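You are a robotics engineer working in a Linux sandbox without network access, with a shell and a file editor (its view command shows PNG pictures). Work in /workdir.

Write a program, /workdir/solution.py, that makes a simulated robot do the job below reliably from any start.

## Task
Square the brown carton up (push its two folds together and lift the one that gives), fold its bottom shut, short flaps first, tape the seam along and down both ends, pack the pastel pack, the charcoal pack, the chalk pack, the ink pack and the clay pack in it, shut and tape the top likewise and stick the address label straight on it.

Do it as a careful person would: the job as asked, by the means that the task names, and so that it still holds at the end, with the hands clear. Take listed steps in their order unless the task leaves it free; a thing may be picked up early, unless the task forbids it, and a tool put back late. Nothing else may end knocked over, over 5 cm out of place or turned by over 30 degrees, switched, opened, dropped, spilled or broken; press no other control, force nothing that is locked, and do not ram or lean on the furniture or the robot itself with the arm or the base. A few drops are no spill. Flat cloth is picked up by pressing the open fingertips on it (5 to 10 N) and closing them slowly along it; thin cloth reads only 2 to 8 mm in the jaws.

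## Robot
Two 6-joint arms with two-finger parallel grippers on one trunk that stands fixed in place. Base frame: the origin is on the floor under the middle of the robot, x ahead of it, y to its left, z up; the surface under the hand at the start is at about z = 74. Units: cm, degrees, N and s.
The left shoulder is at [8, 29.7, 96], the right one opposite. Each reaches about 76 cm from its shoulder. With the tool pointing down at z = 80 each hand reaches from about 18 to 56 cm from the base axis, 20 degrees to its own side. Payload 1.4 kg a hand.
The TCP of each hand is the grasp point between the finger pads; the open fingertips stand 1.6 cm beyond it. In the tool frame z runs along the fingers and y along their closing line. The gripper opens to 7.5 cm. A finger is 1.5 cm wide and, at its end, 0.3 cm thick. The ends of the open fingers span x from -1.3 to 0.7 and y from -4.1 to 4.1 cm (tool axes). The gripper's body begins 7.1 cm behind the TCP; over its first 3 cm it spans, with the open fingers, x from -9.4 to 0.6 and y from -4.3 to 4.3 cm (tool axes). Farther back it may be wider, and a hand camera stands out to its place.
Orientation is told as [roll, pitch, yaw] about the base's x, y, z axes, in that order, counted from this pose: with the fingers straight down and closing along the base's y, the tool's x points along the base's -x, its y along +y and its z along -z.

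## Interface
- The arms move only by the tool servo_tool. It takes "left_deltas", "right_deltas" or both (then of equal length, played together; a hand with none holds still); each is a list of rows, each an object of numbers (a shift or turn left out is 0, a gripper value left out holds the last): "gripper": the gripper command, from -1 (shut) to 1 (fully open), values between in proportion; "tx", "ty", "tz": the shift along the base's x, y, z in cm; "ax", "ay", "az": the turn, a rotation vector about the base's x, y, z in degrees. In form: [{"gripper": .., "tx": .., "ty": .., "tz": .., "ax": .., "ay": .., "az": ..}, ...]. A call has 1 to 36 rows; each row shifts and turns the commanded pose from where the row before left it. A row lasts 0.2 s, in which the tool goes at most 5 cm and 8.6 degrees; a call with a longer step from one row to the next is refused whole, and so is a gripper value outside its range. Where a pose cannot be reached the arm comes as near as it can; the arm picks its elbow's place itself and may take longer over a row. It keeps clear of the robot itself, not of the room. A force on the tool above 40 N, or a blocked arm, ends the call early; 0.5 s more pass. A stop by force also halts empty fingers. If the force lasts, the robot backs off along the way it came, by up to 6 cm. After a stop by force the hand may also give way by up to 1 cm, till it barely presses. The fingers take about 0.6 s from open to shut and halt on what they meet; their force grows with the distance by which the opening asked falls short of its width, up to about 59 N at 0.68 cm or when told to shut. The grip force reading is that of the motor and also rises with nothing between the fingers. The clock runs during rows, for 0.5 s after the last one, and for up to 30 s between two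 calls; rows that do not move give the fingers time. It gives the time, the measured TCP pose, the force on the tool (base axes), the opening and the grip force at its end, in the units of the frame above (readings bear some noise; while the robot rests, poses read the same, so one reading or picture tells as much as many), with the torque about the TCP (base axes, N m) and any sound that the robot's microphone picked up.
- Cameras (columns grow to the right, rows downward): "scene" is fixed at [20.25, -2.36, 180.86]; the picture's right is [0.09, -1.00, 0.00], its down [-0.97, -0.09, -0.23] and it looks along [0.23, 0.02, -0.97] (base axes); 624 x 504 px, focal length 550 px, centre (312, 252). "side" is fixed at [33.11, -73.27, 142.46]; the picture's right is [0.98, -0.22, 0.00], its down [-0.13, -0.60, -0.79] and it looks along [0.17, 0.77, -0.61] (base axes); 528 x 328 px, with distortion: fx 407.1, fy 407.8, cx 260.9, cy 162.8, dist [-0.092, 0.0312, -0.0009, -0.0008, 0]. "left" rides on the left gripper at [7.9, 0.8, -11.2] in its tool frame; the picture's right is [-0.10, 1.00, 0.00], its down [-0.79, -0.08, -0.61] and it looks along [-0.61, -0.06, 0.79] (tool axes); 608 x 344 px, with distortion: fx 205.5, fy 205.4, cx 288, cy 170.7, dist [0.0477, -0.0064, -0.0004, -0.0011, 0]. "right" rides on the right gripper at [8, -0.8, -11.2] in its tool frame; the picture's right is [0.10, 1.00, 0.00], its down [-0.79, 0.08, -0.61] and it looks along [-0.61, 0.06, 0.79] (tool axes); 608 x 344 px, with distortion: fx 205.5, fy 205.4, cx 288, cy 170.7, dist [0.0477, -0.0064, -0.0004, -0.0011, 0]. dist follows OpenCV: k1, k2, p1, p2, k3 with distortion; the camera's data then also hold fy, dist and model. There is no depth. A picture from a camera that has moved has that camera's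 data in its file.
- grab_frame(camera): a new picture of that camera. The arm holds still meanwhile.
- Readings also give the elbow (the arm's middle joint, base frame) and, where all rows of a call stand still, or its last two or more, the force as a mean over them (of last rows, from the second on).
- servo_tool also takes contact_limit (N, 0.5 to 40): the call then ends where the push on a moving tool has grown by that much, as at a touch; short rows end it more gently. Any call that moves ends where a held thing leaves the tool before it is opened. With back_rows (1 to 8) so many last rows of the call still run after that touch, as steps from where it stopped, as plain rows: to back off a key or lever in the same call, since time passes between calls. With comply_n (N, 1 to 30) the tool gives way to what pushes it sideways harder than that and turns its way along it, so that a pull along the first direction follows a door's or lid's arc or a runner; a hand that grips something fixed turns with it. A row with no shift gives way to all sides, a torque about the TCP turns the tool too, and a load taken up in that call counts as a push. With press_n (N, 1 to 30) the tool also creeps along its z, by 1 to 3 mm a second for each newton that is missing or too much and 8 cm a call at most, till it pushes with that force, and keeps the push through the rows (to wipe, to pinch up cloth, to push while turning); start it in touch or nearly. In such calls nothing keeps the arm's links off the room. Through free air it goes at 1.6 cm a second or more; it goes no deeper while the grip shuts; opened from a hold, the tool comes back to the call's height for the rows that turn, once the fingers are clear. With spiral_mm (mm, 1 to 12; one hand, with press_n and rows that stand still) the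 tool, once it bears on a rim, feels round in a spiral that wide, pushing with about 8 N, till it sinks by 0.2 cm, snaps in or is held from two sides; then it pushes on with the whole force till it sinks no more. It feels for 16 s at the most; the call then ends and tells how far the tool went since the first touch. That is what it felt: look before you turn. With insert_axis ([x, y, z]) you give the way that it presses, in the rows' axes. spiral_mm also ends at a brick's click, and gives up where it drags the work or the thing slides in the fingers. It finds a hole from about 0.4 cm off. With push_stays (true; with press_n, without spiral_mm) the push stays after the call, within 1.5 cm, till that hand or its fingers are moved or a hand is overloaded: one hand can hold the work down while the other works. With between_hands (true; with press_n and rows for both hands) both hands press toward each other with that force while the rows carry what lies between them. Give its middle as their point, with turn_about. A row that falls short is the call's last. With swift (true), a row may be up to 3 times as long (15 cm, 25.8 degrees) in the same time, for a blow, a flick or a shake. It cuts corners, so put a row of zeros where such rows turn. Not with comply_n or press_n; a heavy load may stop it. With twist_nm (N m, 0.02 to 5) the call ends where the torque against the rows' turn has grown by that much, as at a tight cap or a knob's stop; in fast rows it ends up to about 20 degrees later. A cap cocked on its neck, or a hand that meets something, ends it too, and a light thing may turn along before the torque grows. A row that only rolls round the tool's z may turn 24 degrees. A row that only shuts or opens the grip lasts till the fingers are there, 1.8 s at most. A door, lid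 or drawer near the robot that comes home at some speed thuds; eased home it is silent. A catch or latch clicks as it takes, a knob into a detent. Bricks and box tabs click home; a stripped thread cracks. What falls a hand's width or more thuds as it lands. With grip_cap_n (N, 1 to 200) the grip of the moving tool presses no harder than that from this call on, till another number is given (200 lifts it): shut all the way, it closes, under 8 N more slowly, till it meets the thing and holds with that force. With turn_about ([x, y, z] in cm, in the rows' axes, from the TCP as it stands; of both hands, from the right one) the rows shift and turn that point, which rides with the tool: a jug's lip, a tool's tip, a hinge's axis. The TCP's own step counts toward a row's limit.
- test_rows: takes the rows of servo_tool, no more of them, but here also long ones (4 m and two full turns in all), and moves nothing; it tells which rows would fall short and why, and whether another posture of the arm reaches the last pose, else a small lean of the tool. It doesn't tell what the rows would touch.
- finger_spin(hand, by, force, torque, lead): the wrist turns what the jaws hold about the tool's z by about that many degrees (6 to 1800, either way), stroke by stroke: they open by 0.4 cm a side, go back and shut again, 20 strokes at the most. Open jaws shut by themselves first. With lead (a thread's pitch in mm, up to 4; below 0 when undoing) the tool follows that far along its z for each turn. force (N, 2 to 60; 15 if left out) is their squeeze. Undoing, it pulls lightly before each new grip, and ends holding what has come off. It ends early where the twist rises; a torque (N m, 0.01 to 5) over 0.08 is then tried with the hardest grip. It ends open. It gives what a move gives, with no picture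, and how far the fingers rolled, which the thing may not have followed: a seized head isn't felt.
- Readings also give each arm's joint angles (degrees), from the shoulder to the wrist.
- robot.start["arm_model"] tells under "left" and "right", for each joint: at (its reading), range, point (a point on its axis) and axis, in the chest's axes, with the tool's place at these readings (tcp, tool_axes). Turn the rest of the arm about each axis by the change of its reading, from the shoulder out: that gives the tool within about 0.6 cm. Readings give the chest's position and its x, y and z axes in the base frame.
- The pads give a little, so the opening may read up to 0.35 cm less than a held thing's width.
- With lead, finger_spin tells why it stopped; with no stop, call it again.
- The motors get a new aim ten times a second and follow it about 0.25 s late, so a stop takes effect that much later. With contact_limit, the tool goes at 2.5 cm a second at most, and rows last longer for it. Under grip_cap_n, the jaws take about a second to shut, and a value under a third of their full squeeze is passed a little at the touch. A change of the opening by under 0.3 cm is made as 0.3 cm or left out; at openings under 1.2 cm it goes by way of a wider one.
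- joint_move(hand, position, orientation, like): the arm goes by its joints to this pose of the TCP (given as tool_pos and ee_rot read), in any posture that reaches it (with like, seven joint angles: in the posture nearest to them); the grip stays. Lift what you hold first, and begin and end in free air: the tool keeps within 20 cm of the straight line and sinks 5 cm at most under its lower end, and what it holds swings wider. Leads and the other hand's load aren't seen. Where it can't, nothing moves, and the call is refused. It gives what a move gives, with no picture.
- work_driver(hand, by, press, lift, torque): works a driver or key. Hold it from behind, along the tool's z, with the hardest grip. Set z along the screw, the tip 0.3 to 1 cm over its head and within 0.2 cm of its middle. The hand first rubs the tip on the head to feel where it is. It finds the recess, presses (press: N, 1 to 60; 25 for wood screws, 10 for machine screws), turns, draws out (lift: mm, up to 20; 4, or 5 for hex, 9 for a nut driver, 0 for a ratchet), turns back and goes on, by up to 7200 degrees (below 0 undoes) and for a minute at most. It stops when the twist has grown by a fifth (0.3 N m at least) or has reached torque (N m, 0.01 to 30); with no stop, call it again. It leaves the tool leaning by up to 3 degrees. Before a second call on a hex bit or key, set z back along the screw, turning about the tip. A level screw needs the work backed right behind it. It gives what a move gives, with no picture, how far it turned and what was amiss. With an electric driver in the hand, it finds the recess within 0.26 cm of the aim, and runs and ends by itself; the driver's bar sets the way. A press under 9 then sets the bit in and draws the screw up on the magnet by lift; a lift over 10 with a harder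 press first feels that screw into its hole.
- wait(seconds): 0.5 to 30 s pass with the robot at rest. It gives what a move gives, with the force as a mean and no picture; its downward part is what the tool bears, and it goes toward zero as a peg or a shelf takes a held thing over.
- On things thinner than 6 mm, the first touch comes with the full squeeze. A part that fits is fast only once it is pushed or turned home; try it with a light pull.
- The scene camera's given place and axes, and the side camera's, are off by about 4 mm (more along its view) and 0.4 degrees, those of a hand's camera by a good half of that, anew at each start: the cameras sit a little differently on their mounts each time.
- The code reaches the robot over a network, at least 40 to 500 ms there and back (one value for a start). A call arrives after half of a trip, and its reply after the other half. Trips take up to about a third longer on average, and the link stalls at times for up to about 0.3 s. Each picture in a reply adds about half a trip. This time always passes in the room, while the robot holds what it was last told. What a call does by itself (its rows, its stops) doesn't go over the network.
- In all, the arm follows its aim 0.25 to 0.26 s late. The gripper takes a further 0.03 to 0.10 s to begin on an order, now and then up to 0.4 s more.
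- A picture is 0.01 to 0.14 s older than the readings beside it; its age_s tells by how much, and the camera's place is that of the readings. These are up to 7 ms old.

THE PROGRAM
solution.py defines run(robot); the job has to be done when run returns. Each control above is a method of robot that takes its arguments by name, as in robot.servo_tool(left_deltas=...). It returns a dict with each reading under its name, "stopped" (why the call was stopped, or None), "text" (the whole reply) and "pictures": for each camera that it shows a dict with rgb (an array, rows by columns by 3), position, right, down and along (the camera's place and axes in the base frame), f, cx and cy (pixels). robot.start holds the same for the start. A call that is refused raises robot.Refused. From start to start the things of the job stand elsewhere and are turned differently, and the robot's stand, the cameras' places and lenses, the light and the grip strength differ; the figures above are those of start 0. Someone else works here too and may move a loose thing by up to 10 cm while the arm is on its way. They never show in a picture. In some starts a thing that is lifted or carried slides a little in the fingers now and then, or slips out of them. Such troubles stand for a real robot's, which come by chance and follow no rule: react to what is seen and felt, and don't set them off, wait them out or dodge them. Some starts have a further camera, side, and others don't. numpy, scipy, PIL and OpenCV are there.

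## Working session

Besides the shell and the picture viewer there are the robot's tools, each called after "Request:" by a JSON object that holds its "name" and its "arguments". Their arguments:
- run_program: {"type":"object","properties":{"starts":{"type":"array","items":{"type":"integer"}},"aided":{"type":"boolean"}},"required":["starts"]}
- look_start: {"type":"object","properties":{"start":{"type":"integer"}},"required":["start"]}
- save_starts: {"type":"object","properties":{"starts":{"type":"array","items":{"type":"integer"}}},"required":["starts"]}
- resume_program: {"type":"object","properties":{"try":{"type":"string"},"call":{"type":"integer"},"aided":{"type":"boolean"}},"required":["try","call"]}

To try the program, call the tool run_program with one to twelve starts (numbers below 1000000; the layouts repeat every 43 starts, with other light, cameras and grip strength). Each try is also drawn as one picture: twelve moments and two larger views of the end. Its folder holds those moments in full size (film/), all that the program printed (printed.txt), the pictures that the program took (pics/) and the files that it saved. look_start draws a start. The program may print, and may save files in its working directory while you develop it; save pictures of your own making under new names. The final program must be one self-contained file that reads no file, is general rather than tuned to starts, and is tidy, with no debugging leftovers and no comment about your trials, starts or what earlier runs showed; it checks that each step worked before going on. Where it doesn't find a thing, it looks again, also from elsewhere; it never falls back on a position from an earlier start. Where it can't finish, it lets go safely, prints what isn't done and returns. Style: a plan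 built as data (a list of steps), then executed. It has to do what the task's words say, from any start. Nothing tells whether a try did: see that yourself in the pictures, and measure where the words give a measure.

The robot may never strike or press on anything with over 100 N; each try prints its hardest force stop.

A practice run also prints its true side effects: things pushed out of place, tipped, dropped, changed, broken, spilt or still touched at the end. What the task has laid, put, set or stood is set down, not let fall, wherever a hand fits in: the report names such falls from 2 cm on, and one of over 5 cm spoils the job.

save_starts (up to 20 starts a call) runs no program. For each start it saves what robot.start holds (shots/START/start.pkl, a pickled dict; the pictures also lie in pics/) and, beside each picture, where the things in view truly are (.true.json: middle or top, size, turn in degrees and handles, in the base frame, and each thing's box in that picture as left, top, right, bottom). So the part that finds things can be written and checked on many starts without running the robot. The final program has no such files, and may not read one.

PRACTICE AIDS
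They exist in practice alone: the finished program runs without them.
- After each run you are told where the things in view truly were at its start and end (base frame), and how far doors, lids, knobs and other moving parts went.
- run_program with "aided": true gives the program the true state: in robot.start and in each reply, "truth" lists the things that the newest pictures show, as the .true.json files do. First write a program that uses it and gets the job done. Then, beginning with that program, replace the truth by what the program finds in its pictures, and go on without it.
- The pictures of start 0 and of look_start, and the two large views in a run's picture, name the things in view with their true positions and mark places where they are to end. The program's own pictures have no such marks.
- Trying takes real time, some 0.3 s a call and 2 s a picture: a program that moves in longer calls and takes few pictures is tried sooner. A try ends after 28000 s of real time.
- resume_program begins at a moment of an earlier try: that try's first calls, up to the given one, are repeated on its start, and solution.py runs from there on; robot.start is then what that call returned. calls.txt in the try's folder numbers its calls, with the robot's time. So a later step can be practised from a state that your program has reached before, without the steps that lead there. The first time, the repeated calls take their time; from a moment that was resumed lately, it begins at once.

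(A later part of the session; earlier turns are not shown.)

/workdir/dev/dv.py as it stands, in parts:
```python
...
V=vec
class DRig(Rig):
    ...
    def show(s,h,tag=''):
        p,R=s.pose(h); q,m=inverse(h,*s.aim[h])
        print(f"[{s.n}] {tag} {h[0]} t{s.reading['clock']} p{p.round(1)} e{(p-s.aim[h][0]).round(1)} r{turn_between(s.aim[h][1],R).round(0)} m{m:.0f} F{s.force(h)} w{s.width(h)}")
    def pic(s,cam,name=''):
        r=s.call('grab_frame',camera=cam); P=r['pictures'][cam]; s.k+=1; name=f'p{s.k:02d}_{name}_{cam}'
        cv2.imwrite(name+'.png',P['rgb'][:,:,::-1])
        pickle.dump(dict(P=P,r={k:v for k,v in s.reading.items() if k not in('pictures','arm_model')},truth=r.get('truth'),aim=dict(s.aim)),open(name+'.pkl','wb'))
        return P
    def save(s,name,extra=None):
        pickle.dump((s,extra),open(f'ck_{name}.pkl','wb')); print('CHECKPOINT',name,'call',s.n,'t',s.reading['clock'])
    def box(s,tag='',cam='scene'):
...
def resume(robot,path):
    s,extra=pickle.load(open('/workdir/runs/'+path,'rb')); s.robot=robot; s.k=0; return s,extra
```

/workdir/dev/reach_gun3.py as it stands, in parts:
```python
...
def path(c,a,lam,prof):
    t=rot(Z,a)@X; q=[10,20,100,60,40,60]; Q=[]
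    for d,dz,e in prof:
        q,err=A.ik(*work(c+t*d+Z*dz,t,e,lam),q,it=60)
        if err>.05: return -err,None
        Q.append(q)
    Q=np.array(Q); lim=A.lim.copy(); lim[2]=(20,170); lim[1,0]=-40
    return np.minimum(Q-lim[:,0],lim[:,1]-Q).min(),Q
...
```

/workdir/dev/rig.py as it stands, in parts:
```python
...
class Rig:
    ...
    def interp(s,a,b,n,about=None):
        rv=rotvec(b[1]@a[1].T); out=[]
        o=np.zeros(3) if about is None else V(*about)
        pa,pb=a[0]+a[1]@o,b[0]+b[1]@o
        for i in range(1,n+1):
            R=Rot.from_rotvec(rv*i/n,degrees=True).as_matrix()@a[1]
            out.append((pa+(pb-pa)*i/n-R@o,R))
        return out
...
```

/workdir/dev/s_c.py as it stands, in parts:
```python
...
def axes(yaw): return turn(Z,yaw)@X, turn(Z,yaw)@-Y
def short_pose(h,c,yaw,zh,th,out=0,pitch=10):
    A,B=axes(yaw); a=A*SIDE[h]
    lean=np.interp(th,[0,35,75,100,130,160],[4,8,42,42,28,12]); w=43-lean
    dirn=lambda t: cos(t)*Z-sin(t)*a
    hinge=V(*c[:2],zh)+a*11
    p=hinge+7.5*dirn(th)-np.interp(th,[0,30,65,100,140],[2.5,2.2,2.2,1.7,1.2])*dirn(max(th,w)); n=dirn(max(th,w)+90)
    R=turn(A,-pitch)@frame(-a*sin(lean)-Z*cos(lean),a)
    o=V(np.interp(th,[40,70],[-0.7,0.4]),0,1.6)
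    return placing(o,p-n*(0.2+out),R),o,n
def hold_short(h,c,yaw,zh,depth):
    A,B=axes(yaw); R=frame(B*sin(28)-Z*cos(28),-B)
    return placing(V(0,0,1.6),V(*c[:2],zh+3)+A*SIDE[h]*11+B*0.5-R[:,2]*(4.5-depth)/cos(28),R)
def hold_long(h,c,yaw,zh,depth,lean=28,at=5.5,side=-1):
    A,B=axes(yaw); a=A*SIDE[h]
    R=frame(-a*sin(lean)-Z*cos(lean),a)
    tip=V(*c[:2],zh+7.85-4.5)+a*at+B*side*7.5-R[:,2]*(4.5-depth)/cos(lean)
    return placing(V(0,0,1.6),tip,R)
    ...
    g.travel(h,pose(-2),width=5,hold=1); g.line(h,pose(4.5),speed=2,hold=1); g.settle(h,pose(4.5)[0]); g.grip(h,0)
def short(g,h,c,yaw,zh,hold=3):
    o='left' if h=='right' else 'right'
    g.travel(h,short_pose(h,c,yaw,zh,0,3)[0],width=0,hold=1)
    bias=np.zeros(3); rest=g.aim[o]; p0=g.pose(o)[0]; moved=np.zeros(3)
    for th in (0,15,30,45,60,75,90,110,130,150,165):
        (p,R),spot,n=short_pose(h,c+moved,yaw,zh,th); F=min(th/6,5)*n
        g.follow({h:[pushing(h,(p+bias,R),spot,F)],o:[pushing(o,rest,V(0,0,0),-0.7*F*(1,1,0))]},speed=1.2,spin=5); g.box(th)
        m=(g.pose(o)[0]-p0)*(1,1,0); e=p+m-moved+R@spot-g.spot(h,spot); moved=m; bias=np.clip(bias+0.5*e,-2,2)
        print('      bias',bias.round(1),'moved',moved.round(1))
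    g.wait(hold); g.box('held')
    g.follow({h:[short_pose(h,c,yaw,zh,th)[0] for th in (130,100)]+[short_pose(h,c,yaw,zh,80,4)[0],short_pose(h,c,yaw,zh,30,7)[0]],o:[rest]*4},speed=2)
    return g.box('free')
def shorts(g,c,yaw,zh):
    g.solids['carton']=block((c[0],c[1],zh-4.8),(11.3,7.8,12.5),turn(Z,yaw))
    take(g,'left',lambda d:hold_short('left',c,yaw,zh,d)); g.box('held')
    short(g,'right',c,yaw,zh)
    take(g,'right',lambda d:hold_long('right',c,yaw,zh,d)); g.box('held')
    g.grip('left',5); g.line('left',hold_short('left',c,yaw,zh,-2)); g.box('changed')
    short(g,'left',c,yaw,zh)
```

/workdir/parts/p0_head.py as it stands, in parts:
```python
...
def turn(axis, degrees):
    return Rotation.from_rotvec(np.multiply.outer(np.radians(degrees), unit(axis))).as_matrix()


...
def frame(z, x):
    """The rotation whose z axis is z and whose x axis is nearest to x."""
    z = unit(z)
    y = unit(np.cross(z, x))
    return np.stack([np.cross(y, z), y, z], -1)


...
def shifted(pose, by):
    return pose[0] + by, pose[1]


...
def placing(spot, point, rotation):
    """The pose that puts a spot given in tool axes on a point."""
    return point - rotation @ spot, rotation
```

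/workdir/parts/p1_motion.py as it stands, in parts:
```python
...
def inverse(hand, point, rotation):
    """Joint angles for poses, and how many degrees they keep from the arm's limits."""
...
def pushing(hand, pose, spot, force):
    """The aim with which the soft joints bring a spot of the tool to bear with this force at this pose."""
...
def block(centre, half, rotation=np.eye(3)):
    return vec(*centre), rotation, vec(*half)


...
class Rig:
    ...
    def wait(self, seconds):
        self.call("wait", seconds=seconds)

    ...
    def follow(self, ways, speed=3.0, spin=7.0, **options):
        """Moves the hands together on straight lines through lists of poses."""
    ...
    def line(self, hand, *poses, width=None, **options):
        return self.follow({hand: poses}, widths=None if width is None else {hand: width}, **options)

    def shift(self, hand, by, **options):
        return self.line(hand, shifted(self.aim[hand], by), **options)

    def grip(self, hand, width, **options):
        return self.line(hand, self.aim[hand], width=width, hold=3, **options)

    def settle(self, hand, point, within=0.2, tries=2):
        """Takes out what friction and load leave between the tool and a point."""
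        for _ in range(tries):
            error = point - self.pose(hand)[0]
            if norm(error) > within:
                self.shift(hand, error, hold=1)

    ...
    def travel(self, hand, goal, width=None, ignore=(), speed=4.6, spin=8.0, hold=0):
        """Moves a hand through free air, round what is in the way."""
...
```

Request:
{"name": "resume_program", "arguments": {"try": "037_start39", "call": 63, "aided": true}}

```text
start 39: the program ran to its end; ended at 177 s after 71 calls; force stops 1, the hardest at 42 N; side effects: parcel front bottom is still touched; picture: runs/043_start39/film.png
truly, at the start (base frame, cm): brown carton middle [33.1, 3.2, 74.2], turned -80.0 degrees; pastel pack middle [41.2, 26.0, 75.2], turned -178.0 degrees; brown carton inside top [28.7, 2.5, 81.8], turned -80.0 degrees; charcoal pack middle [30.7, 37.0, 75.1], turned 94.0 degrees; chalk pack middle [55.1, 13.8, 75.4], turned -60.0 degrees; ink pack middle [63.8, 33.4, 76.0], turned -92.0 degrees; clay pack middle [63.3, 2.5, 75.2], turned -75.0 degrees; address label middle [68.5, -21.7, 81.5], turned -100.0 degrees; brown carton front bottom flap middle [24.3, 1.8, 74.2], turned to 0.0 degrees (shut 90.0, open 0.0); brown carton left bottom flap middle [24.1, 5.3, 74.8], turned to 0.0 degrees (shut 90.0, open 0.0); brown carton back bottom flap middle [26.8, -13.0, 75.1], turned to 0.0 degrees (shut 90.0, open 0.0); brown carton left wall middle [32.5, 6.7, 74.8], turned to 2.0 degrees (shut 90.0, open 0.0); brown carton back wall middle [35.6, -11.5, 75.1], turned to 178.0 degrees (shut 90.0, open 0.0); brown carton right bottom flap middle [27.8, -16.4, 74.4], turned to -0.0 degrees (shut 90.0, open 0.0); brown carton right wall middle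 [36.2, -15.0, 74.4], turned to 2.0 degrees (shut 90.0, open 0.0); brown carton front top flap middle [41.8, 4.7, 74.2], turned to 0.0 degrees (shut 90.0, open 0.0)
truly, at the end (base frame, cm): brown carton middle [31.5, -1.3, 86.8], turned -75.0 degrees; pastel pack middle [41.2, 26.0, 75.2], turned -178.0 degrees; brown carton inside top [38.9, 0.6, 91.3], turned -75.0 degrees; charcoal pack middle [30.7, 37.0, 75.1], turned 94.0 degrees; chalk pack middle [55.1, 13.8, 75.4], turned -60.0 degrees; ink pack middle [63.8, 33.4, 76.0], turned -92.0 degrees; clay pack middle [63.3, 2.5, 75.2], turned -75.0 degrees; address label middle [68.5, -21.7, 81.5], turned -100.0 degrees; brown carton right bottom flap middle [41.5, -8.8, 94.5], turned to 34.7 degrees (shut 90.0, open 0.0); brown carton left bottom flap middle [36.7, 8.0, 94.3], turned to 45.3 degrees (shut 90.0, open 0.0); brown carton front bottom flap middle [31.3, -1.4, 95.7], turned to -3.3 degrees (shut 90.0, open 0.0); brown carton right wall middle [41.9, -10.8, 86.6], turned to 84.6 degrees (shut 90.0, open 0.0); brown carton left wall middle [36.3, 10.8, 87.0], turned to 84.6 degrees (shut 90.0, open 0.0); brown carton back bottom flap middle [46.8, 1.1, 95.7], turned to -1.5 degrees (shut 90.0, open 0.0); brown carton right top flap middle [41.8, -10.6, 78.1], turned to 1.0 degrees (shut 90.0, open 0.0); brown carton back wall middle [46.6, 1.2, 86.8], turned to 95.4 degrees (shut 90.0, open 0.0)
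truly, parts that move: brown carton front bottom flap turns from 90 (shut) to 0 (open) degrees: 0 at the start, -5.8 to 1.6 on the way, -3.3 at the end; brown carton left bottom flap turns from 90 (shut) to 0 (open) degrees: 0 at the start, 0 to 78.9 on the way, 45.3 at the end; brown carton back bottom flap turns from 90 (shut) to 0 (open) degrees: 0 at the start, -8.2 to 0 on the way, -1.5 at the end; brown carton left wall turns from 90 (shut) to 0 (open) degrees: 2 at the start, 2 to 89.7 on the way, 84.6 at the end; brown carton back wall turns from 90 (shut) to 0 (open) degrees: 178 at the start, 90.3 to 178 on the way, 95.4 at the end; brown carton right bottom flap turns from 90 (shut) to 0 (open) degrees: -0 at the start, -0 to 65.4 on the way, 34.7 at the end; brown carton right wall turns from 90 (shut) to 0 (open) degrees: 2 at the start, 2 to 89.7 on the way, 84.6 at the end; brown carton front top flap turns from 90 (shut) to 0 (open) degrees: 0 at the start, -0.3 to 0 on the way, -0.3 at the end
-0.01, 0.0, 1.0]] shear 83.7 fb-2 rb35 F [ 0.  0. -2.] [ 2. -0.  2.]
0 c [38.8  0.8 86.6] yaw 105.0 axis [[0.0, 0.0, 1.0]] shear 83.7 fb-3 lb4 rb35 F [-2.  4.  2.] [ 2. -0.  4.]
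      bias [ 0.2 -0.5 -0.2] moved [0. 0. 0.]
15 c [38.9  0.8 86.6] yaw 105.0 axis [[0.0, 0.0, 1.0]] shear 83.7 fb-3 lb22 rb35 F [-3.  4.  2.] [ 2. -1.  1.]
      bias [ 0.4 -0.9 -0.3] moved [0. 0. 0.]
30 c [39.2  0.6 86.6] yaw 104.0 axis [[0.0, 0.0, 1.0]] shear 82.6 bb-2 fb-3 lb38 rb35 F [-3.  8.  3.] [ 3. -3.  4.]
      bias [ 0.4 -0.9 -0.3] moved [0.  0.1 0. ]
45 c [39.2  0.6 86.6] yaw 104.0 axis [[0.0, 0.0, 1.0]] shear 82.5 bb-2 fb-3 lb40 rb35 F [1. 6. 7.] [ 4. -3.  5.]
      bias [ 0.4 -2.  -0.1] moved [ 0.   0.1 -0. ]
60 c [39.2  0.3 86.6] yaw 103.0 axis [[0.0, 0.0, 1.0]] shear 82.5 bb-2 fb-3 lb40 rb35 F [-1.  9. 11.] [ 2. -6.  4.]
      bias [ 0.5 -2.   0.4] moved [0. 0. 0.]
75 c [40.  -0.6 86.6] yaw 101.0 axis [[0.0, 0.0, 1.0]] shear 82.2 bb-2 fb-3 lb40 rb35 F [-4. 11. 17.] [ 3. -7.  4.]
      bias [ 0.3 -2.   0.3] moved [ 0.3 -0.6 -0. ]
90 c [41.  -1.6 86.6] yaw 99.0 axis [[0.0, 0.0, 1.0]] shear 81.4 bb-3 fb-4 lb40 rb35 F [-4. 14. 20.] [ 4. -7.  4.]
      bias [-0.3 -2.  -0.4] moved [ 0.9 -1.4 -0. ]
110 c [41.8 -2.  86.5] yaw 97.0 axis [[0.01, 0.0, 1.0]] shear 84.3 fb-6 lb61 rb35 F [-5. 15. 22.] [ 4. -6.  3.]
      bias [-1.2 -2.  -1.5] moved [ 1.5 -2.  -0. ]
130 c [42.1 -2.  86.4] yaw 96.0 axis [[0.02, 0.0, 1.0]] shear 86.1 fb-6 lb74 rb35 F [-7. 12. 27.] [ 4. -5.  0.]
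      bias [-2. -2. -2.] moved [ 1.7 -2.1 -0. ]
   !! [125] ['left hand out of reach, approached as far as the arm can: row 3 (row 3: the arm would meet the other arm; short by 0.5 cm and 3.0 degrees)']
150 c [42.1 -2.  86.4] yaw 96.0 axis [[0.02, 0.0, 1.0]] shear 86.1 fb-6 lb75 rb35 F [-4. 11. 26.] [ 4. -4.  4.]
      bias [-2. -2. -2.] moved [ 1.7 -2.1 -0. ]
   !! [127] stopped in row 6 (left hand): the force on the tool passed its limit at 42 N (the readings are from after the 
165 c [42.  -2.1 86.4] yaw 96.0 axis [[0.02, 0.0, 1.0]] shear 86.7 fb-5 lb79 rb35 F [-1. -1.  7.] [ 1. -1.  3.]
      bias [-2. -2. -2.] moved [ 1.7 -2.2 -0. ]
held c [42.  -2.1 86.4] yaw 96.0 axis [[0.02, 0.0, 1.0]] shear 86.7 fb-5 lb79 rb35 F [-2.  0.  7.] [ 1. -0.  2.]
free c [39.1 -0.1 86.8] yaw 104.0 axis [[0.0, -0.02, 1.0]] shear 84.6 fb-3 lb45 rb35 F [-2.  2. -2.] [ 1. -1.  5.]
later c [39.  -0.1 86.8] yaw 105.0 axis [[0.0, -0.01, 1.0]] shear 84.6 fb-3 lb45 rb35 F [-2.  3. -2.] [ 2. -1.  5.]
CHECKPOINT short call 134 t 177.0
```

```bash
cd /workdir && head -32 runs/043_start39/printed.txt | cut -c1-170 | sed 's/np.float64//g'
```

```text
start c [39.  -1.3 86.6] yaw 109.0 axis [[0.0, 0.0, 1.0]] shear 85.4  F [-2.  4. -2.] [2. 1. 1.]
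held c [39.  -0.8 86.6] yaw 109.0 axis [[0.0, 0.0, 1.0]] shear 87.3 lb3 F [-1. -0.  2.] [2. 0. 0.]
0 c [39.  -0.8 86.6] yaw 109.0 axis [[0.0, 0.0, 1.0]] shear 87.3 lb3 F [-1. -1.  3.] [ 1. -0.  2.]
      bias [ 0.   0.1 -0.6] moved [0. 0. 0.]
15 c [39.  -0.8 86.6] yaw 109.0 axis [[0.0, 0.0, 1.0]] shear 87.3 lb3 rb7 F [-2.  2.  2.] [-0. -2.  4.]
      bias [ 0.   0.2 -0.9] moved [-0.  -0.1  0. ]
30 c [39.  -0.8 86.6] yaw 109.0 axis [[0.0, 0.0, 1.0]] shear 87.3 lb3 rb32 F [-1.  2.  3.] [ 0. -2.  5.]
      bias [ 0.1 -0.2 -1.1] moved [-0.1 -0.2  0. ]
45 c [39.  -0.8 86.6] yaw 109.0 axis [[0.0, 0.0, 1.0]] shear 86.8 lb4 rb34 F [-3.  2.  0.] [ 5. -3.  5.]
      bias [ 0.   0.7 -0.3] moved [-0.1 -0.2  0. ]
60 c [39.  -0.6 86.6] yaw 110.0 axis [[0.0, 0.0, 1.0]] shear 86.7 lb4 rb50 F [-1.  1.  4.] [ 4. -5.  4.]
      bias [-0.3  1.9  0.2] moved [-0.  0.  0.]
75 c [38.8  0.7 86.6] yaw 110.0 axis [[0.0, 0.0, 1.0]] shear 86.8 lb6 rb61 F [-0.  3.  2.] [ 3. -6.  8.]
      bias [-0.8  2.   0.5] moved [-0.3  1.  -0. ]
90 c [39.   1.8 86.6] yaw 112.0 axis [[0.0, 0.0, 1.0]] shear 85.8 bb-3 lb8 rb61 F [-0.  5.  0.] [ 3. -7. 10.]
      bias [-1.6  2.   0.2] moved [-0.5  1.8 -0. ]
110 c [39.   2.8 86.6] yaw 113.0 axis [[0.0, 0.0, 1.0]] shear 84.8 bb-5 lb10 rb62 F [-0.  5.  1.] [ 0. -9. 17.]
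      bias [-2.   2.  -1.1] moved [-0.7  2.7 -0. ]
130 c [39.2  3.2 86.6] yaw 114.0 axis [[0.0, 0.0, 1.0]] shear 84.0 bb-8 fb2 lb10 rb65 F [2. 4. 3.] [  0. -12.  26.]
      bias [-2.  2. -2.] moved [-0.7  3.  -0. ]
150 c [39.3  3.2 86.6] yaw 114.0 axis [[0.0, 0.0, 1.0]] shear 84.0 bb-2 fb2 lb10 rb39 F [3. 3. 2.] [ -3. -12.  29.]
      bias [-2.  2. -2.] moved [-0.6  3.  -0. ]
165 c [39.4  3.2 86.6] yaw 114.0 axis [[0.0, 0.0, 1.0]] shear 83.7 bb-2 lb10 rb40 F [3. 3. 2.] [-3. -9. 29.]
      bias [-2.  2. -2.] moved [-0.5  3.1 -0. ]
held c [39.5  3.3 86.6] yaw 115.0 axis [[0.0, 0.0, 1.0]] shear 83.6 bb-2 lb10 rb40 F [2. 3. 3.] [-2. -8. 28.]
free c [38.5  2.6 86.6] yaw 110.0 axis [[0.0, 0.0, 1.0]] shear 87.8 lb10 rb35 F [-1.  3.  7.] [-3. -2. -2.]
held c [38.4  1.8 86.6] yaw 107.0 axis [[0.0, 0.0, 1.0]] shear 89.7 fb-2 lb9 rb36 F [0. 3. 2.] [ 2. -1.  4.]
changed c [38.8  0.9 86.7] yaw 105.0 axis [[-0.01, 0.0, 1.0]] shear 83.7 fb-2 rb35 F [ 0.  0. -2.] [ 2. -0.  2.]
0 c [38.8  0.8 86.6] yaw 105.0 axis [[0.0, 0.0, 1.0]] shear 83.7 fb-3 lb4 rb35 F [-2.  4.  2.] [ 2. -0.  4.]
      bias [ 0.2 -0.5 -0.2] moved [0. 0. 0.]
15 c [38.9  0.8 86.6] yaw 105.0 axis [[0.0, 0.0, 1.0]] shear 83.7 fb-3 lb22 rb35 F [-3.  4.  2.] [ 2. -1.  1.]
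      bias [ 0.4 -0.9 -0.3] moved [0. 0. 0.]
```

View /workdir/runs/043_start39/film.png

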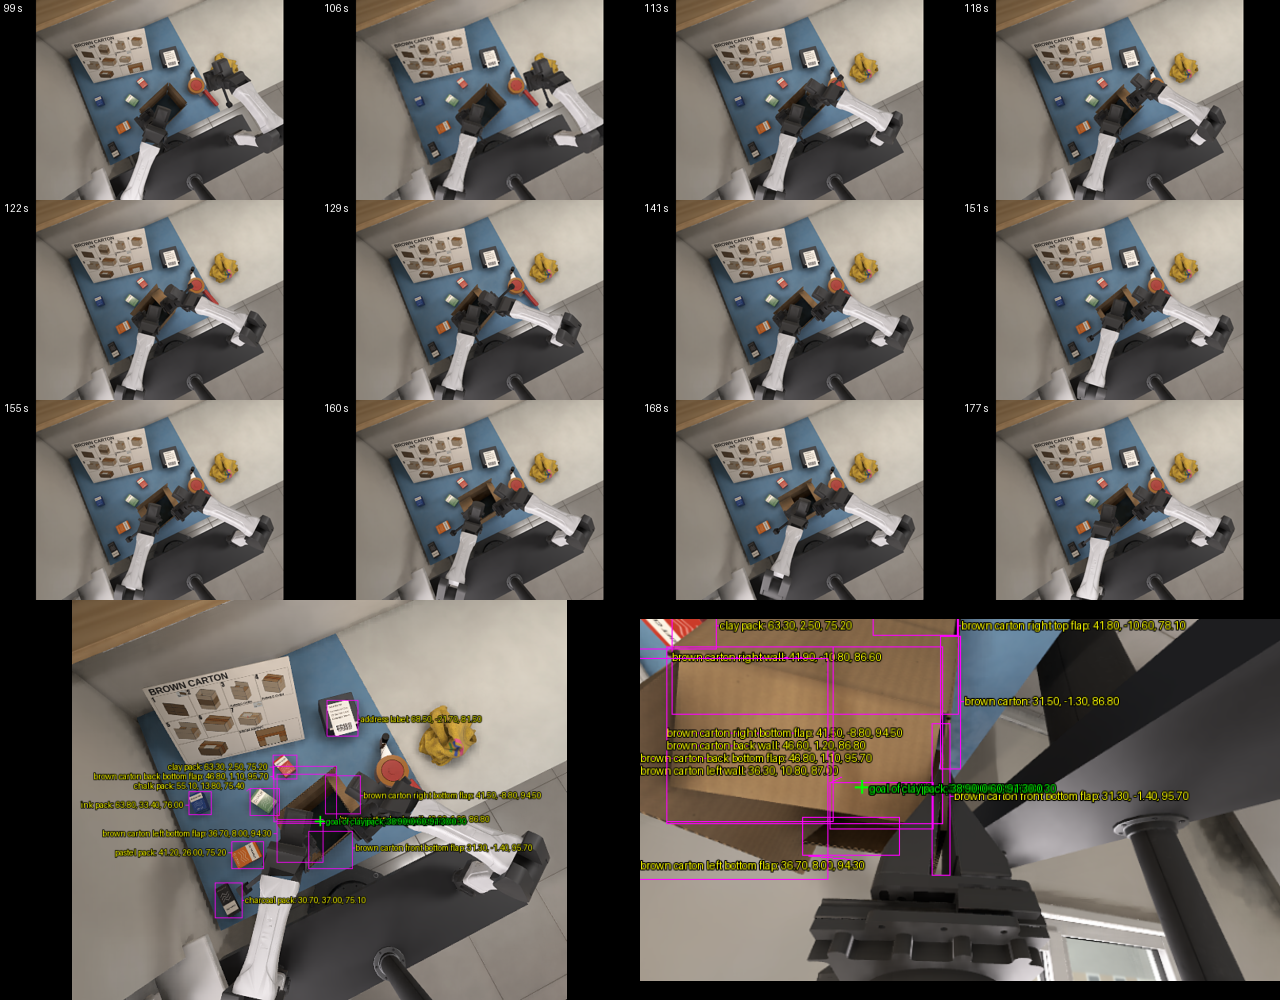

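```bash
cd /workdir
python3 - <<'EOF'
s=open('/workdir/dev/s_c.py').read()
i=s.index('def short_pose'); j=s.index('def hold_short')
s=s[:i]+'''def short_pose(h,c,yaw,zh,th,out=0,r=5.8,pitch=10):
    A,B=axes(yaw); a=A*SIDE[h]
    lean=np.interp(th,[0,35,80,100,130,160],[4,8,40,40,28,12]); w=43-lean
    dirn=lambda t: cos(t)*Z-sin(t)*a
    hinge=V(*c[:2],zh)+a*11
    p=hinge+7.5*dirn(th)-(7.5-r)*dirn(max(th,w)); n=dirn(max(th,w)+90)
    R=turn(A,-pitch)@frame(-a*sin(lean)-Z*cos(lean),a)
    o=V(np.interp(th,[45,80],[-0.7,0.4]),0,1.6)
    return placing(o,p-n*(0.2+out),R),o,n
'''+s[j:]
s=s.replace("lean=28,at=5.5","lean=38,at=7.0")
i=s.index('def short(g'); j=s.index('def shorts')
s=s[:i]+'''def short(g,h,c,yaw,zh,hold=3,r=5.8):
    o='left' if h=='right' else 'right'; A,B=axes(yaw); a=A*SIDE[h]
    g.travel(h,short_pose(h,c,yaw,zh,0,3)[0],width=0,hold=1)
    rest=g.aim[o]; p0=g.pose(o)[0]; moved=np.zeros(3); F=6.; dr=0; side=0
    def aims(th,F):
        pose,spot,n=short_pose(h,c+moved+B*side,yaw,zh,th,r=r+dr)
        return pushing(h,pose,spot,F*n),pushing(o,rest,V(0,0,0),-0.7*F*n*(1,1,0))
    g.follow(dict(zip((h,o),zip(aims(0,0),aims(15,3.5),aims(30,6)))),speed=1.2,spin=5); goal=30
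    for i in range(20):
        moved=(g.pose(o)[0]-p0)*(1,1,0)
        d=g.spot(h,short_pose(h,c,yaw,zh,goal)[1])-(V(*c[:2],zh)+a*11+moved)
        th=(np.degrees(np.arctan2(-d@a,d[2]))+40)%360-38; rm=np.hypot(d@a,d[2])
        g.box('goal %d th %d r %.1f F %.1f dr %.1f'%(goal,th,rm,F,dr))
        if th>152: break
        F=np.clip(F+0.12*(goal-th),3,11); dr=np.clip(dr+0.6*(r-rm),-1.5,1.5); side=np.clip(side-0.5*d@B,-1.5,1.5)
        goal=min(th+16,160); g.follow(dict(zip((h,o),zip(aims(goal,F)))),speed=1.2,spin=5)
    g.wait(hold); g.box('held')
    g.follow({h:[short_pose(h,c,yaw,zh,th)[0] for th in (130,100)]+[short_pose(h,c,yaw,zh,80,4)[0],short_pose(h,c,yaw,zh,30,7)[0]],o:[rest]*4},speed=2)
    return g.box('free')
'''+s[j:]
open('/workdir/dev/s_c.py','w').write(s)
EOF
```

```text
(no output)
```

Request:
{"name": "resume_program", "arguments": {"try": "037_start39", "call": 63, "aided": true}}

```text
start 39: the program ran to its end; ended at 171 s after 61 calls; force stops 0; side effects: parcel front bottom is still touched; picture: runs/044_start39/film.png
truly, at the start (base frame, cm): brown carton middle [33.1, 3.2, 74.2], turned -80.0 degrees; pastel pack middle [41.2, 26.0, 75.2], turned -178.0 degrees; brown carton inside top [28.7, 2.5, 81.8], turned -80.0 degrees; charcoal pack middle [30.7, 37.0, 75.1], turned 94.0 degrees; chalk pack middle [55.1, 13.8, 75.4], turned -60.0 degrees; ink pack middle [63.8, 33.4, 76.0], turned -92.0 degrees; clay pack middle [63.3, 2.5, 75.2], turned -75.0 degrees; address label middle [68.5, -21.7, 81.5], turned -100.0 degrees; brown carton front bottom flap middle [24.3, 1.8, 74.2], turned to 0.0 degrees (shut 90.0, open 0.0); brown carton left bottom flap middle [24.1, 5.3, 74.8], turned to 0.0 degrees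 (shut 90.0, open 0.0); brown carton back bottom flap middle [26.8, -13.0, 75.1], turned to 0.0 degrees (shut 90.0, open 0.0); brown carton left wall middle [32.5, 6.7, 74.8], turned to 2.0 degrees (shut 90.0, open 0.0); brown carton back wall middle [35.6, -11.5, 75.1], turned to 178.0 degrees (shut 90.0, open 0.0); brown carton right bottom flap middle [27.8, -16.4, 74.4], turned to -0.0 degrees (shut 90.0, open 0.0); brown carton right wall middle [36.2, -15.0, 74.4], turned to 2.0 degrees (shut 90.0, open 0.0); brown carton front top flap middle [41.8, 4.7, 74.2], turned to 0.0 degrees (shut 90.0, open 0.0)
truly, at the end (base frame, cm): brown carton middle [31.5, -2.8, 86.8], turned -75.0 degrees; pastel pack middle [41.2, 26.0, 75.2], turned -178.0 degrees; brown carton inside top [39.0, -0.8, 91.2], turned -75.0 degrees; charcoal pack middle [30.7, 37.0, 75.1], turned 94.0 degrees; chalk pack middle [55.1, 13.8, 75.4], turned -60.0 degrees; ink pack middle [63.8, 33.4, 76.0], turned -92.0 degrees; clay pack middle [63.3, 2.5, 75.2], turned -75.0 degrees; address label middle [68.5, -21.7, 81.5], turned -100.0 degrees; brown carton front bottom flap middle [31.5, -2.8, 95.7], turned to -1.1 degrees (shut 90.0, open 0.0); brown carton right bottom flap middle [40.7, -7.6, 91.3], turned to 91.5 degrees (shut 90.0, open 0.0); brown carton right wall middle [41.8, -11.3, 86.7], turned to 92.4 degrees (shut 90.0, open 0.0); brown carton left bottom flap middle [37.2, 6.7, 91.0], turned to 95.9 degrees (shut 90.0, open 0.0); brown carton left wall middle [36.0, 10.3, 86.7], turned to 92.4 degrees (shut 90.0, open 0.0); brown carton back bottom flap middle [46.4, 1.9, 95.5], turned to -1.1 degrees (shut 90.0, open 0.0); brown carton right top flap middle [41.7, -11.2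, 78.2], turned to 1.3 degrees (shut 90.0, open 0.0); brown carton front top flap middle [31.4, -2.8, 77.9], turned to -1.4 degrees (shut 90.0, open 0.0)
truly, parts that move: brown carton front bottom flap turns from 90 (shut) to 0 (open) degrees: 0 at the start, -1.1 to 0.7 on the way, -1.1 at the end; brown carton left bottom flap turns from 90 (shut) to 0 (open) degrees: 0 at the start, 0 to 162.9 on the way, 95.9 at the end; brown carton back bottom flap turns from 90 (shut) to 0 (open) degrees: 0 at the start, -1.1 to 0 on the way, -1.1 at the end; brown carton left wall turns from 90 (shut) to 0 (open) degrees: 2 at the start, 2 to 92.4 on the way, 92.4 at the end; brown carton back wall turns from 90 (shut) to 0 (open) degrees: 178 at the start, 87.6 to 178 on the way, 87.6 at the end; brown carton right bottom flap turns from 90 (shut) to 0 (open) degrees: -0 at the start, -0 to 157.6 on the way, 91.5 at the end; brown carton right wall turns from 90 (shut) to 0 (open) degrees: 2 at the start, 2 to 92.4 on the way, 92.4 at the end; brown carton front top flap turns from 90 (shut) to 0 (open) degrees: 0 at the start, -1.4 to 0 on the way, -1.4 at the end
axis [[0.0, 0.0, 1.0]] shear 87.4 lb3 rb96 F [-0.  0.  2.] [-1. -4.  9.]
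goal 111 th 117 r 6.5 F 5.8 dr 1.5 c [39.4 -0.5 86.6] yaw 110.0 axis [[0.0, 0.0, 1.0]] shear 87.4 lb3 rb117 F [-1.  1.  3.] [-0.  1.  3.]
goal 133 th 137 r 5.9 F 5.1 dr 1.1 c [39.4 -0.5 86.6] yaw 110.0 axis [[0.0, 0.0, 1.0]] shear 87.4 lb3 rb135 F [ 0. -1.  2.] [0. 0. 4.]
goal 153 th 157 r 5.9 F 4.7 dr 1.0 c [39.4 -0.5 86.6] yaw 110.0 axis [[0.0, 0.0, 1.0]] shear 87.4 lb3 rb155 F [-0. -1.  4.] [-1.  2.  2.]
held c [39.4 -0.5 86.6] yaw 110.0 axis [[0.0, 0.0, 1.0]] shear 87.4 lb3 rb158 F [ 1. -1.  3.] [-2.  1.  1.]
free c [39.4 -0.5 86.6] yaw 110.0 axis [[0.0, 0.0, 1.0]] shear 87.3 lb3 rb106 F [-0.  1.  2.] [-2. -2. -2.]
held c [38.6 -0.8 86.6] yaw 106.0 axis [[0.0, 0.0, 1.0]] shear 91.3 lb3 rb92 F [0. 0. 2.] [-0.  0. -0.]
changed c [38.7 -0.8 86.7] yaw 105.0 axis [[0.0, 0.0, 1.0]] shear 91.3 rb92 F [ 1.  1. -2.] [ 0.  1. -0.]
goal 30 th 35 r 6.3 F 6.0 dr 0.0 c [38.9 -1.4 86.6] yaw 105.0 axis [[0.0, 0.0, 1.0]] shear 87.4 lb33 rb92 F [-3.  5.  2.] [ 2. -1. -1.]
goal 51 th 38 r 3.1 F 5.4 dr -0.3 c [38.9 -1.4 86.7] yaw 105.0 axis [[0.0, 0.0, 1.0]] shear 87.4 lb34 rb92 F [0. 4. 4.] [ 1. -4.  0.]
goal 54 th 40 r 3.1 F 6.9 dr 1.3 c [38.9 -1.4 86.7] yaw 104.0 axis [[0.0, 0.0, 1.0]] shear 87.4 lb34 rb92 F [-2.  8.  3.] [ 1. -5. -0.]
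goal 56 th 41 r 3.2 F 8.6 dr 1.5 c [38.9 -1.4 86.7] yaw 104.0 axis [[0.0, 0.0, 1.0]] shear 87.4 lb36 rb92 F [-2.  8.  5.] [ 1. -6. -0.]
goal 57 th 46 r 3.2 F 10.4 dr 1.5 c [38.8 -1.6 86.7] yaw 104.0 axis [[0.0, 0.0, 1.0]] shear 87.4 lb43 rb92 F [-1.  6.  7.] [-1. -6. -0.]
goal 62 th 60 r 3.2 F 11.0 dr 1.5 c [38.8 -1.6 86.7] yaw 104.0 axis [[0.0, 0.0, 1.0]] shear 87.4 lb62 rb92 F [ 0.  6. 11.] [ 1. -5. -1.]
goal 76 th 73 r 2.7 F 11.0 dr 1.5 c [39.  -1.6 86.7] yaw 104.0 axis [[0.0, 0.0, 1.0]] shear 87.4 lb91 rb92 F [-3.  7. 17.] [ 1. -5. -1.]
goal 89 th 123 r 5.6 F 11.0 dr 1.5 c [38.7 -1.  86.7] yaw 104.0 axis [[0.0, 0.0, 1.0]] shear 90.5 lb131 rb92 F [ 1. -1.  3.] [-0.  1.  0.]
goal 139 th 163 r 7.1 F 7.0 dr 1.5 c [38.8 -0.6 86.7] yaw 105.0 axis [[0.0, 0.0, 1.0]] shear 92.4 lb163 rb92 F [-2. -2.  3.] [-2.  4.  0.]
held c [38.8 -0.6 86.7] yaw 105.0 axis [[0.0, 0.0, 1.0]] shear 92.4 lb163 rb92 F [-2. -2.  3.] [-0.  3. -1.]
free c [38.9 -0.5 86.7] yaw 105.0 axis [[0.01, 0.0, 1.0]] shear 92.4 lb96 rb92 F [-1.  2. -2.] [0. 1. 0.]
later c [38.9 -0.5 86.7] yaw 105.0 axis [[0.01, 0.0, 1.0]] shear 92.4 lb96 rb92 F [-2.  2. -2.] [-0.  0. -0.]
CHECKPOINT short call 124 t 171.2
```

```bash
cd /workdir && head -14 runs/044_start39/printed.txt | cut -c1-170 | sed 's/np.float64//g'
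```

```text
start c [39.  -1.3 86.6] yaw 109.0 axis [[0.0, 0.0, 1.0]] shear 85.4  F [-2.  4. -2.] [2. 1. 1.]
held c [39.  -0.9 86.6] yaw 110.0 axis [[0.0, 0.0, 1.0]] shear 87.1 lb3 F [-1. -1.  4.] [2. 0. 0.]
goal 30 th 29 r 6.5 F 6.0 dr 0.0 c [39.  -0.9 86.6] yaw 110.0 axis [[0.0, 0.0, 1.0]] shear 87.1 lb3 rb26 F [-2.  3.  1.] [ 2. -4.  3.]
goal 45 th 54 r 5.5 F 6.1 dr -0.4 c [39.  -0.9 86.6] yaw 110.0 axis [[0.0, 0.0, 1.0]] shear 87.1 lb3 rb52 F [-2.  3.  3.] [ 3. -0.  5.]
goal 70 th 72 r 4.8 F 5.0 dr -0.2 c [39.  -0.9 86.6] yaw 110.0 axis [[0.0, 0.0, 1.0]] shear 87.1 lb3 rb71 F [-0.  1.  2.] [ 2. -0.  7.]
goal 88 th 83 r 4.6 F 4.8 dr 0.4 c [39.2 -0.8 86.6] yaw 110.0 axis [[0.0, 0.0, 1.0]] shear 87.3 lb3 rb83 F [0. 2. 3.] [-0. -4.  8.]
goal 99 th 95 r 4.6 F 5.3 dr 1.1 c [39.3 -0.6 86.6] yaw 110.0 axis [[0.0, 0.0, 1.0]] shear 87.4 lb3 rb96 F [-0.  0.  2.] [-1. -4.  9.]
goal 111 th 117 r 6.5 F 5.8 dr 1.5 c [39.4 -0.5 86.6] yaw 110.0 axis [[0.0, 0.0, 1.0]] shear 87.4 lb3 rb117 F [-1.  1.  3.] [-0.  1.  3.]
goal 133 th 137 r 5.9 F 5.1 dr 1.1 c [39.4 -0.5 86.6] yaw 110.0 axis [[0.0, 0.0, 1.0]] shear 87.4 lb3 rb135 F [ 0. -1.  2.] [0. 0. 4.]
goal 153 th 157 r 5.9 F 4.7 dr 1.0 c [39.4 -0.5 86.6] yaw 110.0 axis [[0.0, 0.0, 1.0]] shear 87.4 lb3 rb155 F [-0. -1.  4.] [-1.  2.  2.]
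held c [39.4 -0.5 86.6] yaw 110.0 axis [[0.0, 0.0, 1.0]] shear 87.4 lb3 rb158 F [ 1. -1.  3.] [-2.  1.  1.]
free c [39.4 -0.5 86.6] yaw 110.0 axis [[0.0, 0.0, 1.0]] shear 87.3 lb3 rb106 F [-0.  1.  2.] [-2. -2. -2.]
held c [38.6 -0.8 86.6] yaw 106.0 axis [[0.0, 0.0, 1.0]] shear 91.3 lb3 rb92 F [0. 0. 2.] [-0.  0. -0.]
changed c [38.7 -0.8 86.7] yaw 105.0 axis [[0.0, 0.0, 1.0]] shear 91.3 rb92 F [ 1.  1. -2.] [ 0.  1. -0.]
```

```bash
cd /workdir
sed -n '100,108p' runs/044_start39/calls.txt | cut -c1-300; cat > /tmp/t.py <<'EOF'
import sys; sys.path.insert(0,'/workdir/dev')
from s_c import *
c=V(39,-1.3,86.6); yaw=107; A,B=axes(yaw)
for h in SIDE:
  a=A*SIDE[h]; hinge=V(39,-1.3,91.3)+a*11
  for th,F in ((30,6),(51,0),(51,5.4),(70,0),(70,5.4)):
    pose,spot,n=short_pose(h,c,yaw,91.3,th); p,R=pushing(h,pose,spot,F*n); d=p+R@spot-hinge
    print(h,th,F,'aim tip in,up,lat',V(-d@a,d[2],d@B),inverse(h,p,R)[0])
  pose,spot,n=short_pose(h,c,yaw,91.3,51); Bm=np.array([-a,Z,B])
  print(np.array([Bm@((lambda P:P[0]+P[1]@spot)(pushing(h,pose,spot,f))-(pose[0]+pose[1]@spot)) for f in Bm]))
EOF
python3 /tmp/t.py
```

```text
100 144.7 s servo_tool
101 147.3 s servo_tool
102 147.4 s grab_frame
103 148.5 s servo_tool
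104 148.6 s grab_frame
105 149.7 s servo_tool
106 149.8 s grab_frame
107 150.7 s servo_tool
108 150.8 s grab_frame
left 30 6 aim tip in,up,lat [ 5.71  4.79 -0.06] [ 43.22  21.01  80.76  61.84  91.33 -31.56]
left 51 0 aim tip in,up,lat [ 4.38  3.81 -0.  ] [ 40.88  13.59  93.51  51.29  87.84 -33.42]
left 51 5.4 aim tip in,up,lat [ 5.78  3.09 -0.47] [ 41.43  14.71  93.91  48.7   85.53 -33.25]
left 70 0 aim tip in,up,lat [ 5.38  2.17 -0.  ] [ 38.22   6.92 108.34  32.12  79.05 -34.52]
left 70 5.4 aim tip in,up,lat [ 4.79  0.49 -1.  ] [ 38.52   8.3  109.32  33.2   78.22 -34.3 ]
[[0.68 0.22 0.07]
 [0.21 0.35 0.17]
 [0.07 0.17 0.58]]
right 30 6 aim tip in,up,lat [ 5.33  4.27 -0.47] [ 34.65  22.26  79.68  66.72  80.24 -73.82]
right 51 0 aim tip in,up,lat [4.38 3.81 0.  ] [ 30.47  19.32  85.41  60.98  73.47 -76.16]
right 51 5.4 aim tip in,up,lat [ 5.91  2.68 -0.93] [ 31.44  20.5   86.19  61.15  70.34 -75.99]
right 70 0 aim tip in,up,lat [ 5.38  2.17 -0.  ] [ 26.31  18.37  92.18  53.79  59.19 -79.3 ]
right 70 5.4 aim tip in,up,lat [ 5.64  0.55 -1.32] [ 26.84  19.8   93.25  55.12  58.9  -79.08]
[[0.56 0.09 0.02]
 [0.08 0.35 0.23]
 [0.02 0.24 0.74]]
```

```bash
cd /workdir && python3 - <<'EOF'
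s=open('/workdir/dev/s_c.py').read()
s=s.replace("F=6.; dr=0","F=8.; dr=0").replace("F=np.clip(F+0.12*(goal-th),3,11)","F=np.clip(F+0.12*(goal+8-th),3,12) if i else F").replace("goal=min(th+16,160)","goal=min(th+8,152)").replace("a*11","a*11.2").replace("SIDE[h]*11+","SIDE[h]*11.2+").replace("side*7.5","side*7.7")
open('/workdir/dev/s_c.py','w').write(s)
EOF
cat > dev/s_d.py <<'EOF'
from s_c import *
LT=V(0.4,0,1.6)
def long_pose(h,c,yaw,zh,th,out=0,r=5.9):
    A,B=axes(yaw); a=A*SIDE[h]; b=B*SIDE[h]
    dirn=lambda t: cos(t)*Z-sin(t)*b
    hinge=V(*c[:2],zh+0.35)+b*7.7+a*np.interp(th,[30,90],[0.5,4])
    w=np.interp(th,[0,90],[25,5])*SIDE[h]*(1 if h=='left' else 0.3)
    R=turn(A,-w)@frame(-a*sin(46)-Z*cos(46),a); n=dirn(th+90)
    return placing(LT,hinge+r*dirn(th)-n*(np.interp(th,[0,35],[1.3,0.4])+out),R),n,hinge,b
def longs(g,c,yaw,zh,r=5.9):
    A,B=axes(yaw)
    for h in SIDE: g.travel(h,long_pose(h,c,yaw,zh,0,2.5)[0],width=0,hold=1)
    F={h:9. for h in SIDE}; dr={h:0 for h in SIDE}
    def aim(h,th,F):
        pose,n,_,_=long_pose(h,c,yaw,zh,th,r=r+dr[h]); return pushing(h,pose,LT,F*n)
    g.follow({h:[aim(h,0,0),aim(h,10,4),aim(h,20,7)] for h in SIDE},speed=1.2,spin=5); goal=20
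    for i in range(12):
        ths={}
        for h in SIDE:
            _,n,hinge,b=long_pose(h,c,yaw,zh,goal); d=g.spot(h,LT)+0.4*n-hinge
            ths[h]=np.degrees(np.arctan2(-d@b,d[2])); rm=np.hypot(d@b,d[2]); dr[h]=np.clip(dr[h]+0.6*(r-rm),-1.5,1.5)
            if i: F[h]=np.clip(F[h]+0.12*(goal+6-ths[h]),4,13)
            print('   ',h,'th %d r %.1f F %.1f'%(ths[h],rm,F[h]),end='')
        g.box(' goal %d'%goal)
        if min(ths.values())>83 or goal>=90: break
        goal=min(np.mean(list(ths.values()))+8,90); g.follow({h:[aim(h,goal,F[h])] for h in SIDE},speed=1.2,spin=5)
    g.follow({h:[aim(h,90,11)] for h in SIDE},speed=1.2); g.wait(5); g.box('held')
    for h in SIDE: g.show(h)
    g.follow({h:[aim(h,70,0),aim(h,45,0),shifted(aim(h,40,0),Z*3+A*SIDE[h]*5)] for h in SIDE},speed=1.5,hold=2); return g.box('free')
def seam_pose(c,yaw,zh,up,at=8,lean=35):
    A,B=axes(yaw)
    return placing(LT,V(*c[:2],zh+0.55+up)+A*at,frame(-A*sin(lean)-Z*cos(lean),A))
def hold_seam(g,c,yaw,zh,F=18):
    h='left'; g.travel(h,seam_pose(c,yaw,zh,7),width=7.5,hold=1); g.line(h,seam_pose(c,yaw,zh,4.5),hold=1); g.settle(h,seam_pose(c,yaw,zh,4.5)[0]); g.box('over')
    for up,f,w in ((3,6,7.5),(2,10,6),(1,13,4.5),(0,F,4)):
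        g.line(h,pushing(h,seam_pose(c,yaw,zh,up),LT,-Z*f),width=w,speed=1,hold=1); g.box(up); g.show(h)
EOF
cat > /tmp/t.py <<'EOF'
import sys; sys.path.insert(0,'/workdir/dev')
from s_d import *
for zh in (91.3,84.3):
 for cx,yaw in ((34,105),(39,105),(44,105),(49,105),(39,90),(44,90)):
  c=V(cx,-2,86)
  print(zh,cx,yaw,[(h,[int(inverse(h,*long_pose(h,c,yaw,zh,th,out)[0])[1]) for th,out in ((0,2.5),(0,0),(45,0),(90,0))]) for h in SIDE],[int(inverse('left',*seam_pose(c,yaw,zh,u))[1]) for u in (7,0)])
EOF
python3 /tmp/t.py; cat > solution.py <<'EOF'
import sys; sys.path.insert(0,'/workdir/dev')
from s_d import *
def run(robot):
    g,_=resume(robot,'044_start39/ck_short.pkl')
    c,yaw=V(38.9,-0.5,86.6),105
    g.grip('right',5); g.line('right',hold_long('right',c,yaw,91.3,-2)); c,yaw=g.box('let go')
    c,yaw=longs(g,c,yaw+1,91.3)
    g.save('roof',(c,yaw))
    g.solids['carton']=block((c[0],c[1],85),(11.3,7.8,11),turn(Z,yaw))
    g.shift('right',V(0,-8,4))
    hold_seam(g,c,yaw,91.3); g.pic('scene'); g.pic('left')
    g.save('seam',(c,yaw))
EOF
```

```text
91.3 34 105 [('left', [68, 64, 60, 52]), ('right', [29, 27, 28, 35])] [39, 55]
91.3 39 105 [('left', [69, 71, 68, 61]), ('right', [23, 21, 21, 28])] [36, 52]
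91.3 44 105 [('left', [58, 65, 64, 59]), ('right', [17, 14, 13, 19])] [32, 47]
91.3 49 105 [('left', [40, 49, 56, 57]), ('right', [8, 4, 0, 7])] [25, 41]
91.3 39 90 [('left', [58, 60, 57, 50]), ('right', [44, 42, 42, 46])] [24, 40]
91.3 44 90 [('left', [44, 54, 53, 49]), ('right', [39, 36, 35, 43])] [17, 33]
84.3 34 105 [('left', [57, 53, 49, 42]), ('right', [43, 42, 42, 42])] [55, 46]
84.3 39 105 [('left', [69, 64, 59, 53]), ('right', [39, 37, 36, 38])] [52, 57]
84.3 44 105 [('left', [68, 70, 66, 59]), ('right', [32, 29, 28, 33])] [47, 62]
84.3 49 105 [('left', [53, 60, 64, 57]), ('right', [24, 20, 17, 22])] [41, 56]
84.3 39 90 [('left', [58, 60, 57, 50]), ('right', [48, 47, 47, 46])] [40, 55]
84.3 44 90 [('left', [56, 57, 55, 49]), ('right', [46, 45, 45, 45])] [33, 48]
```

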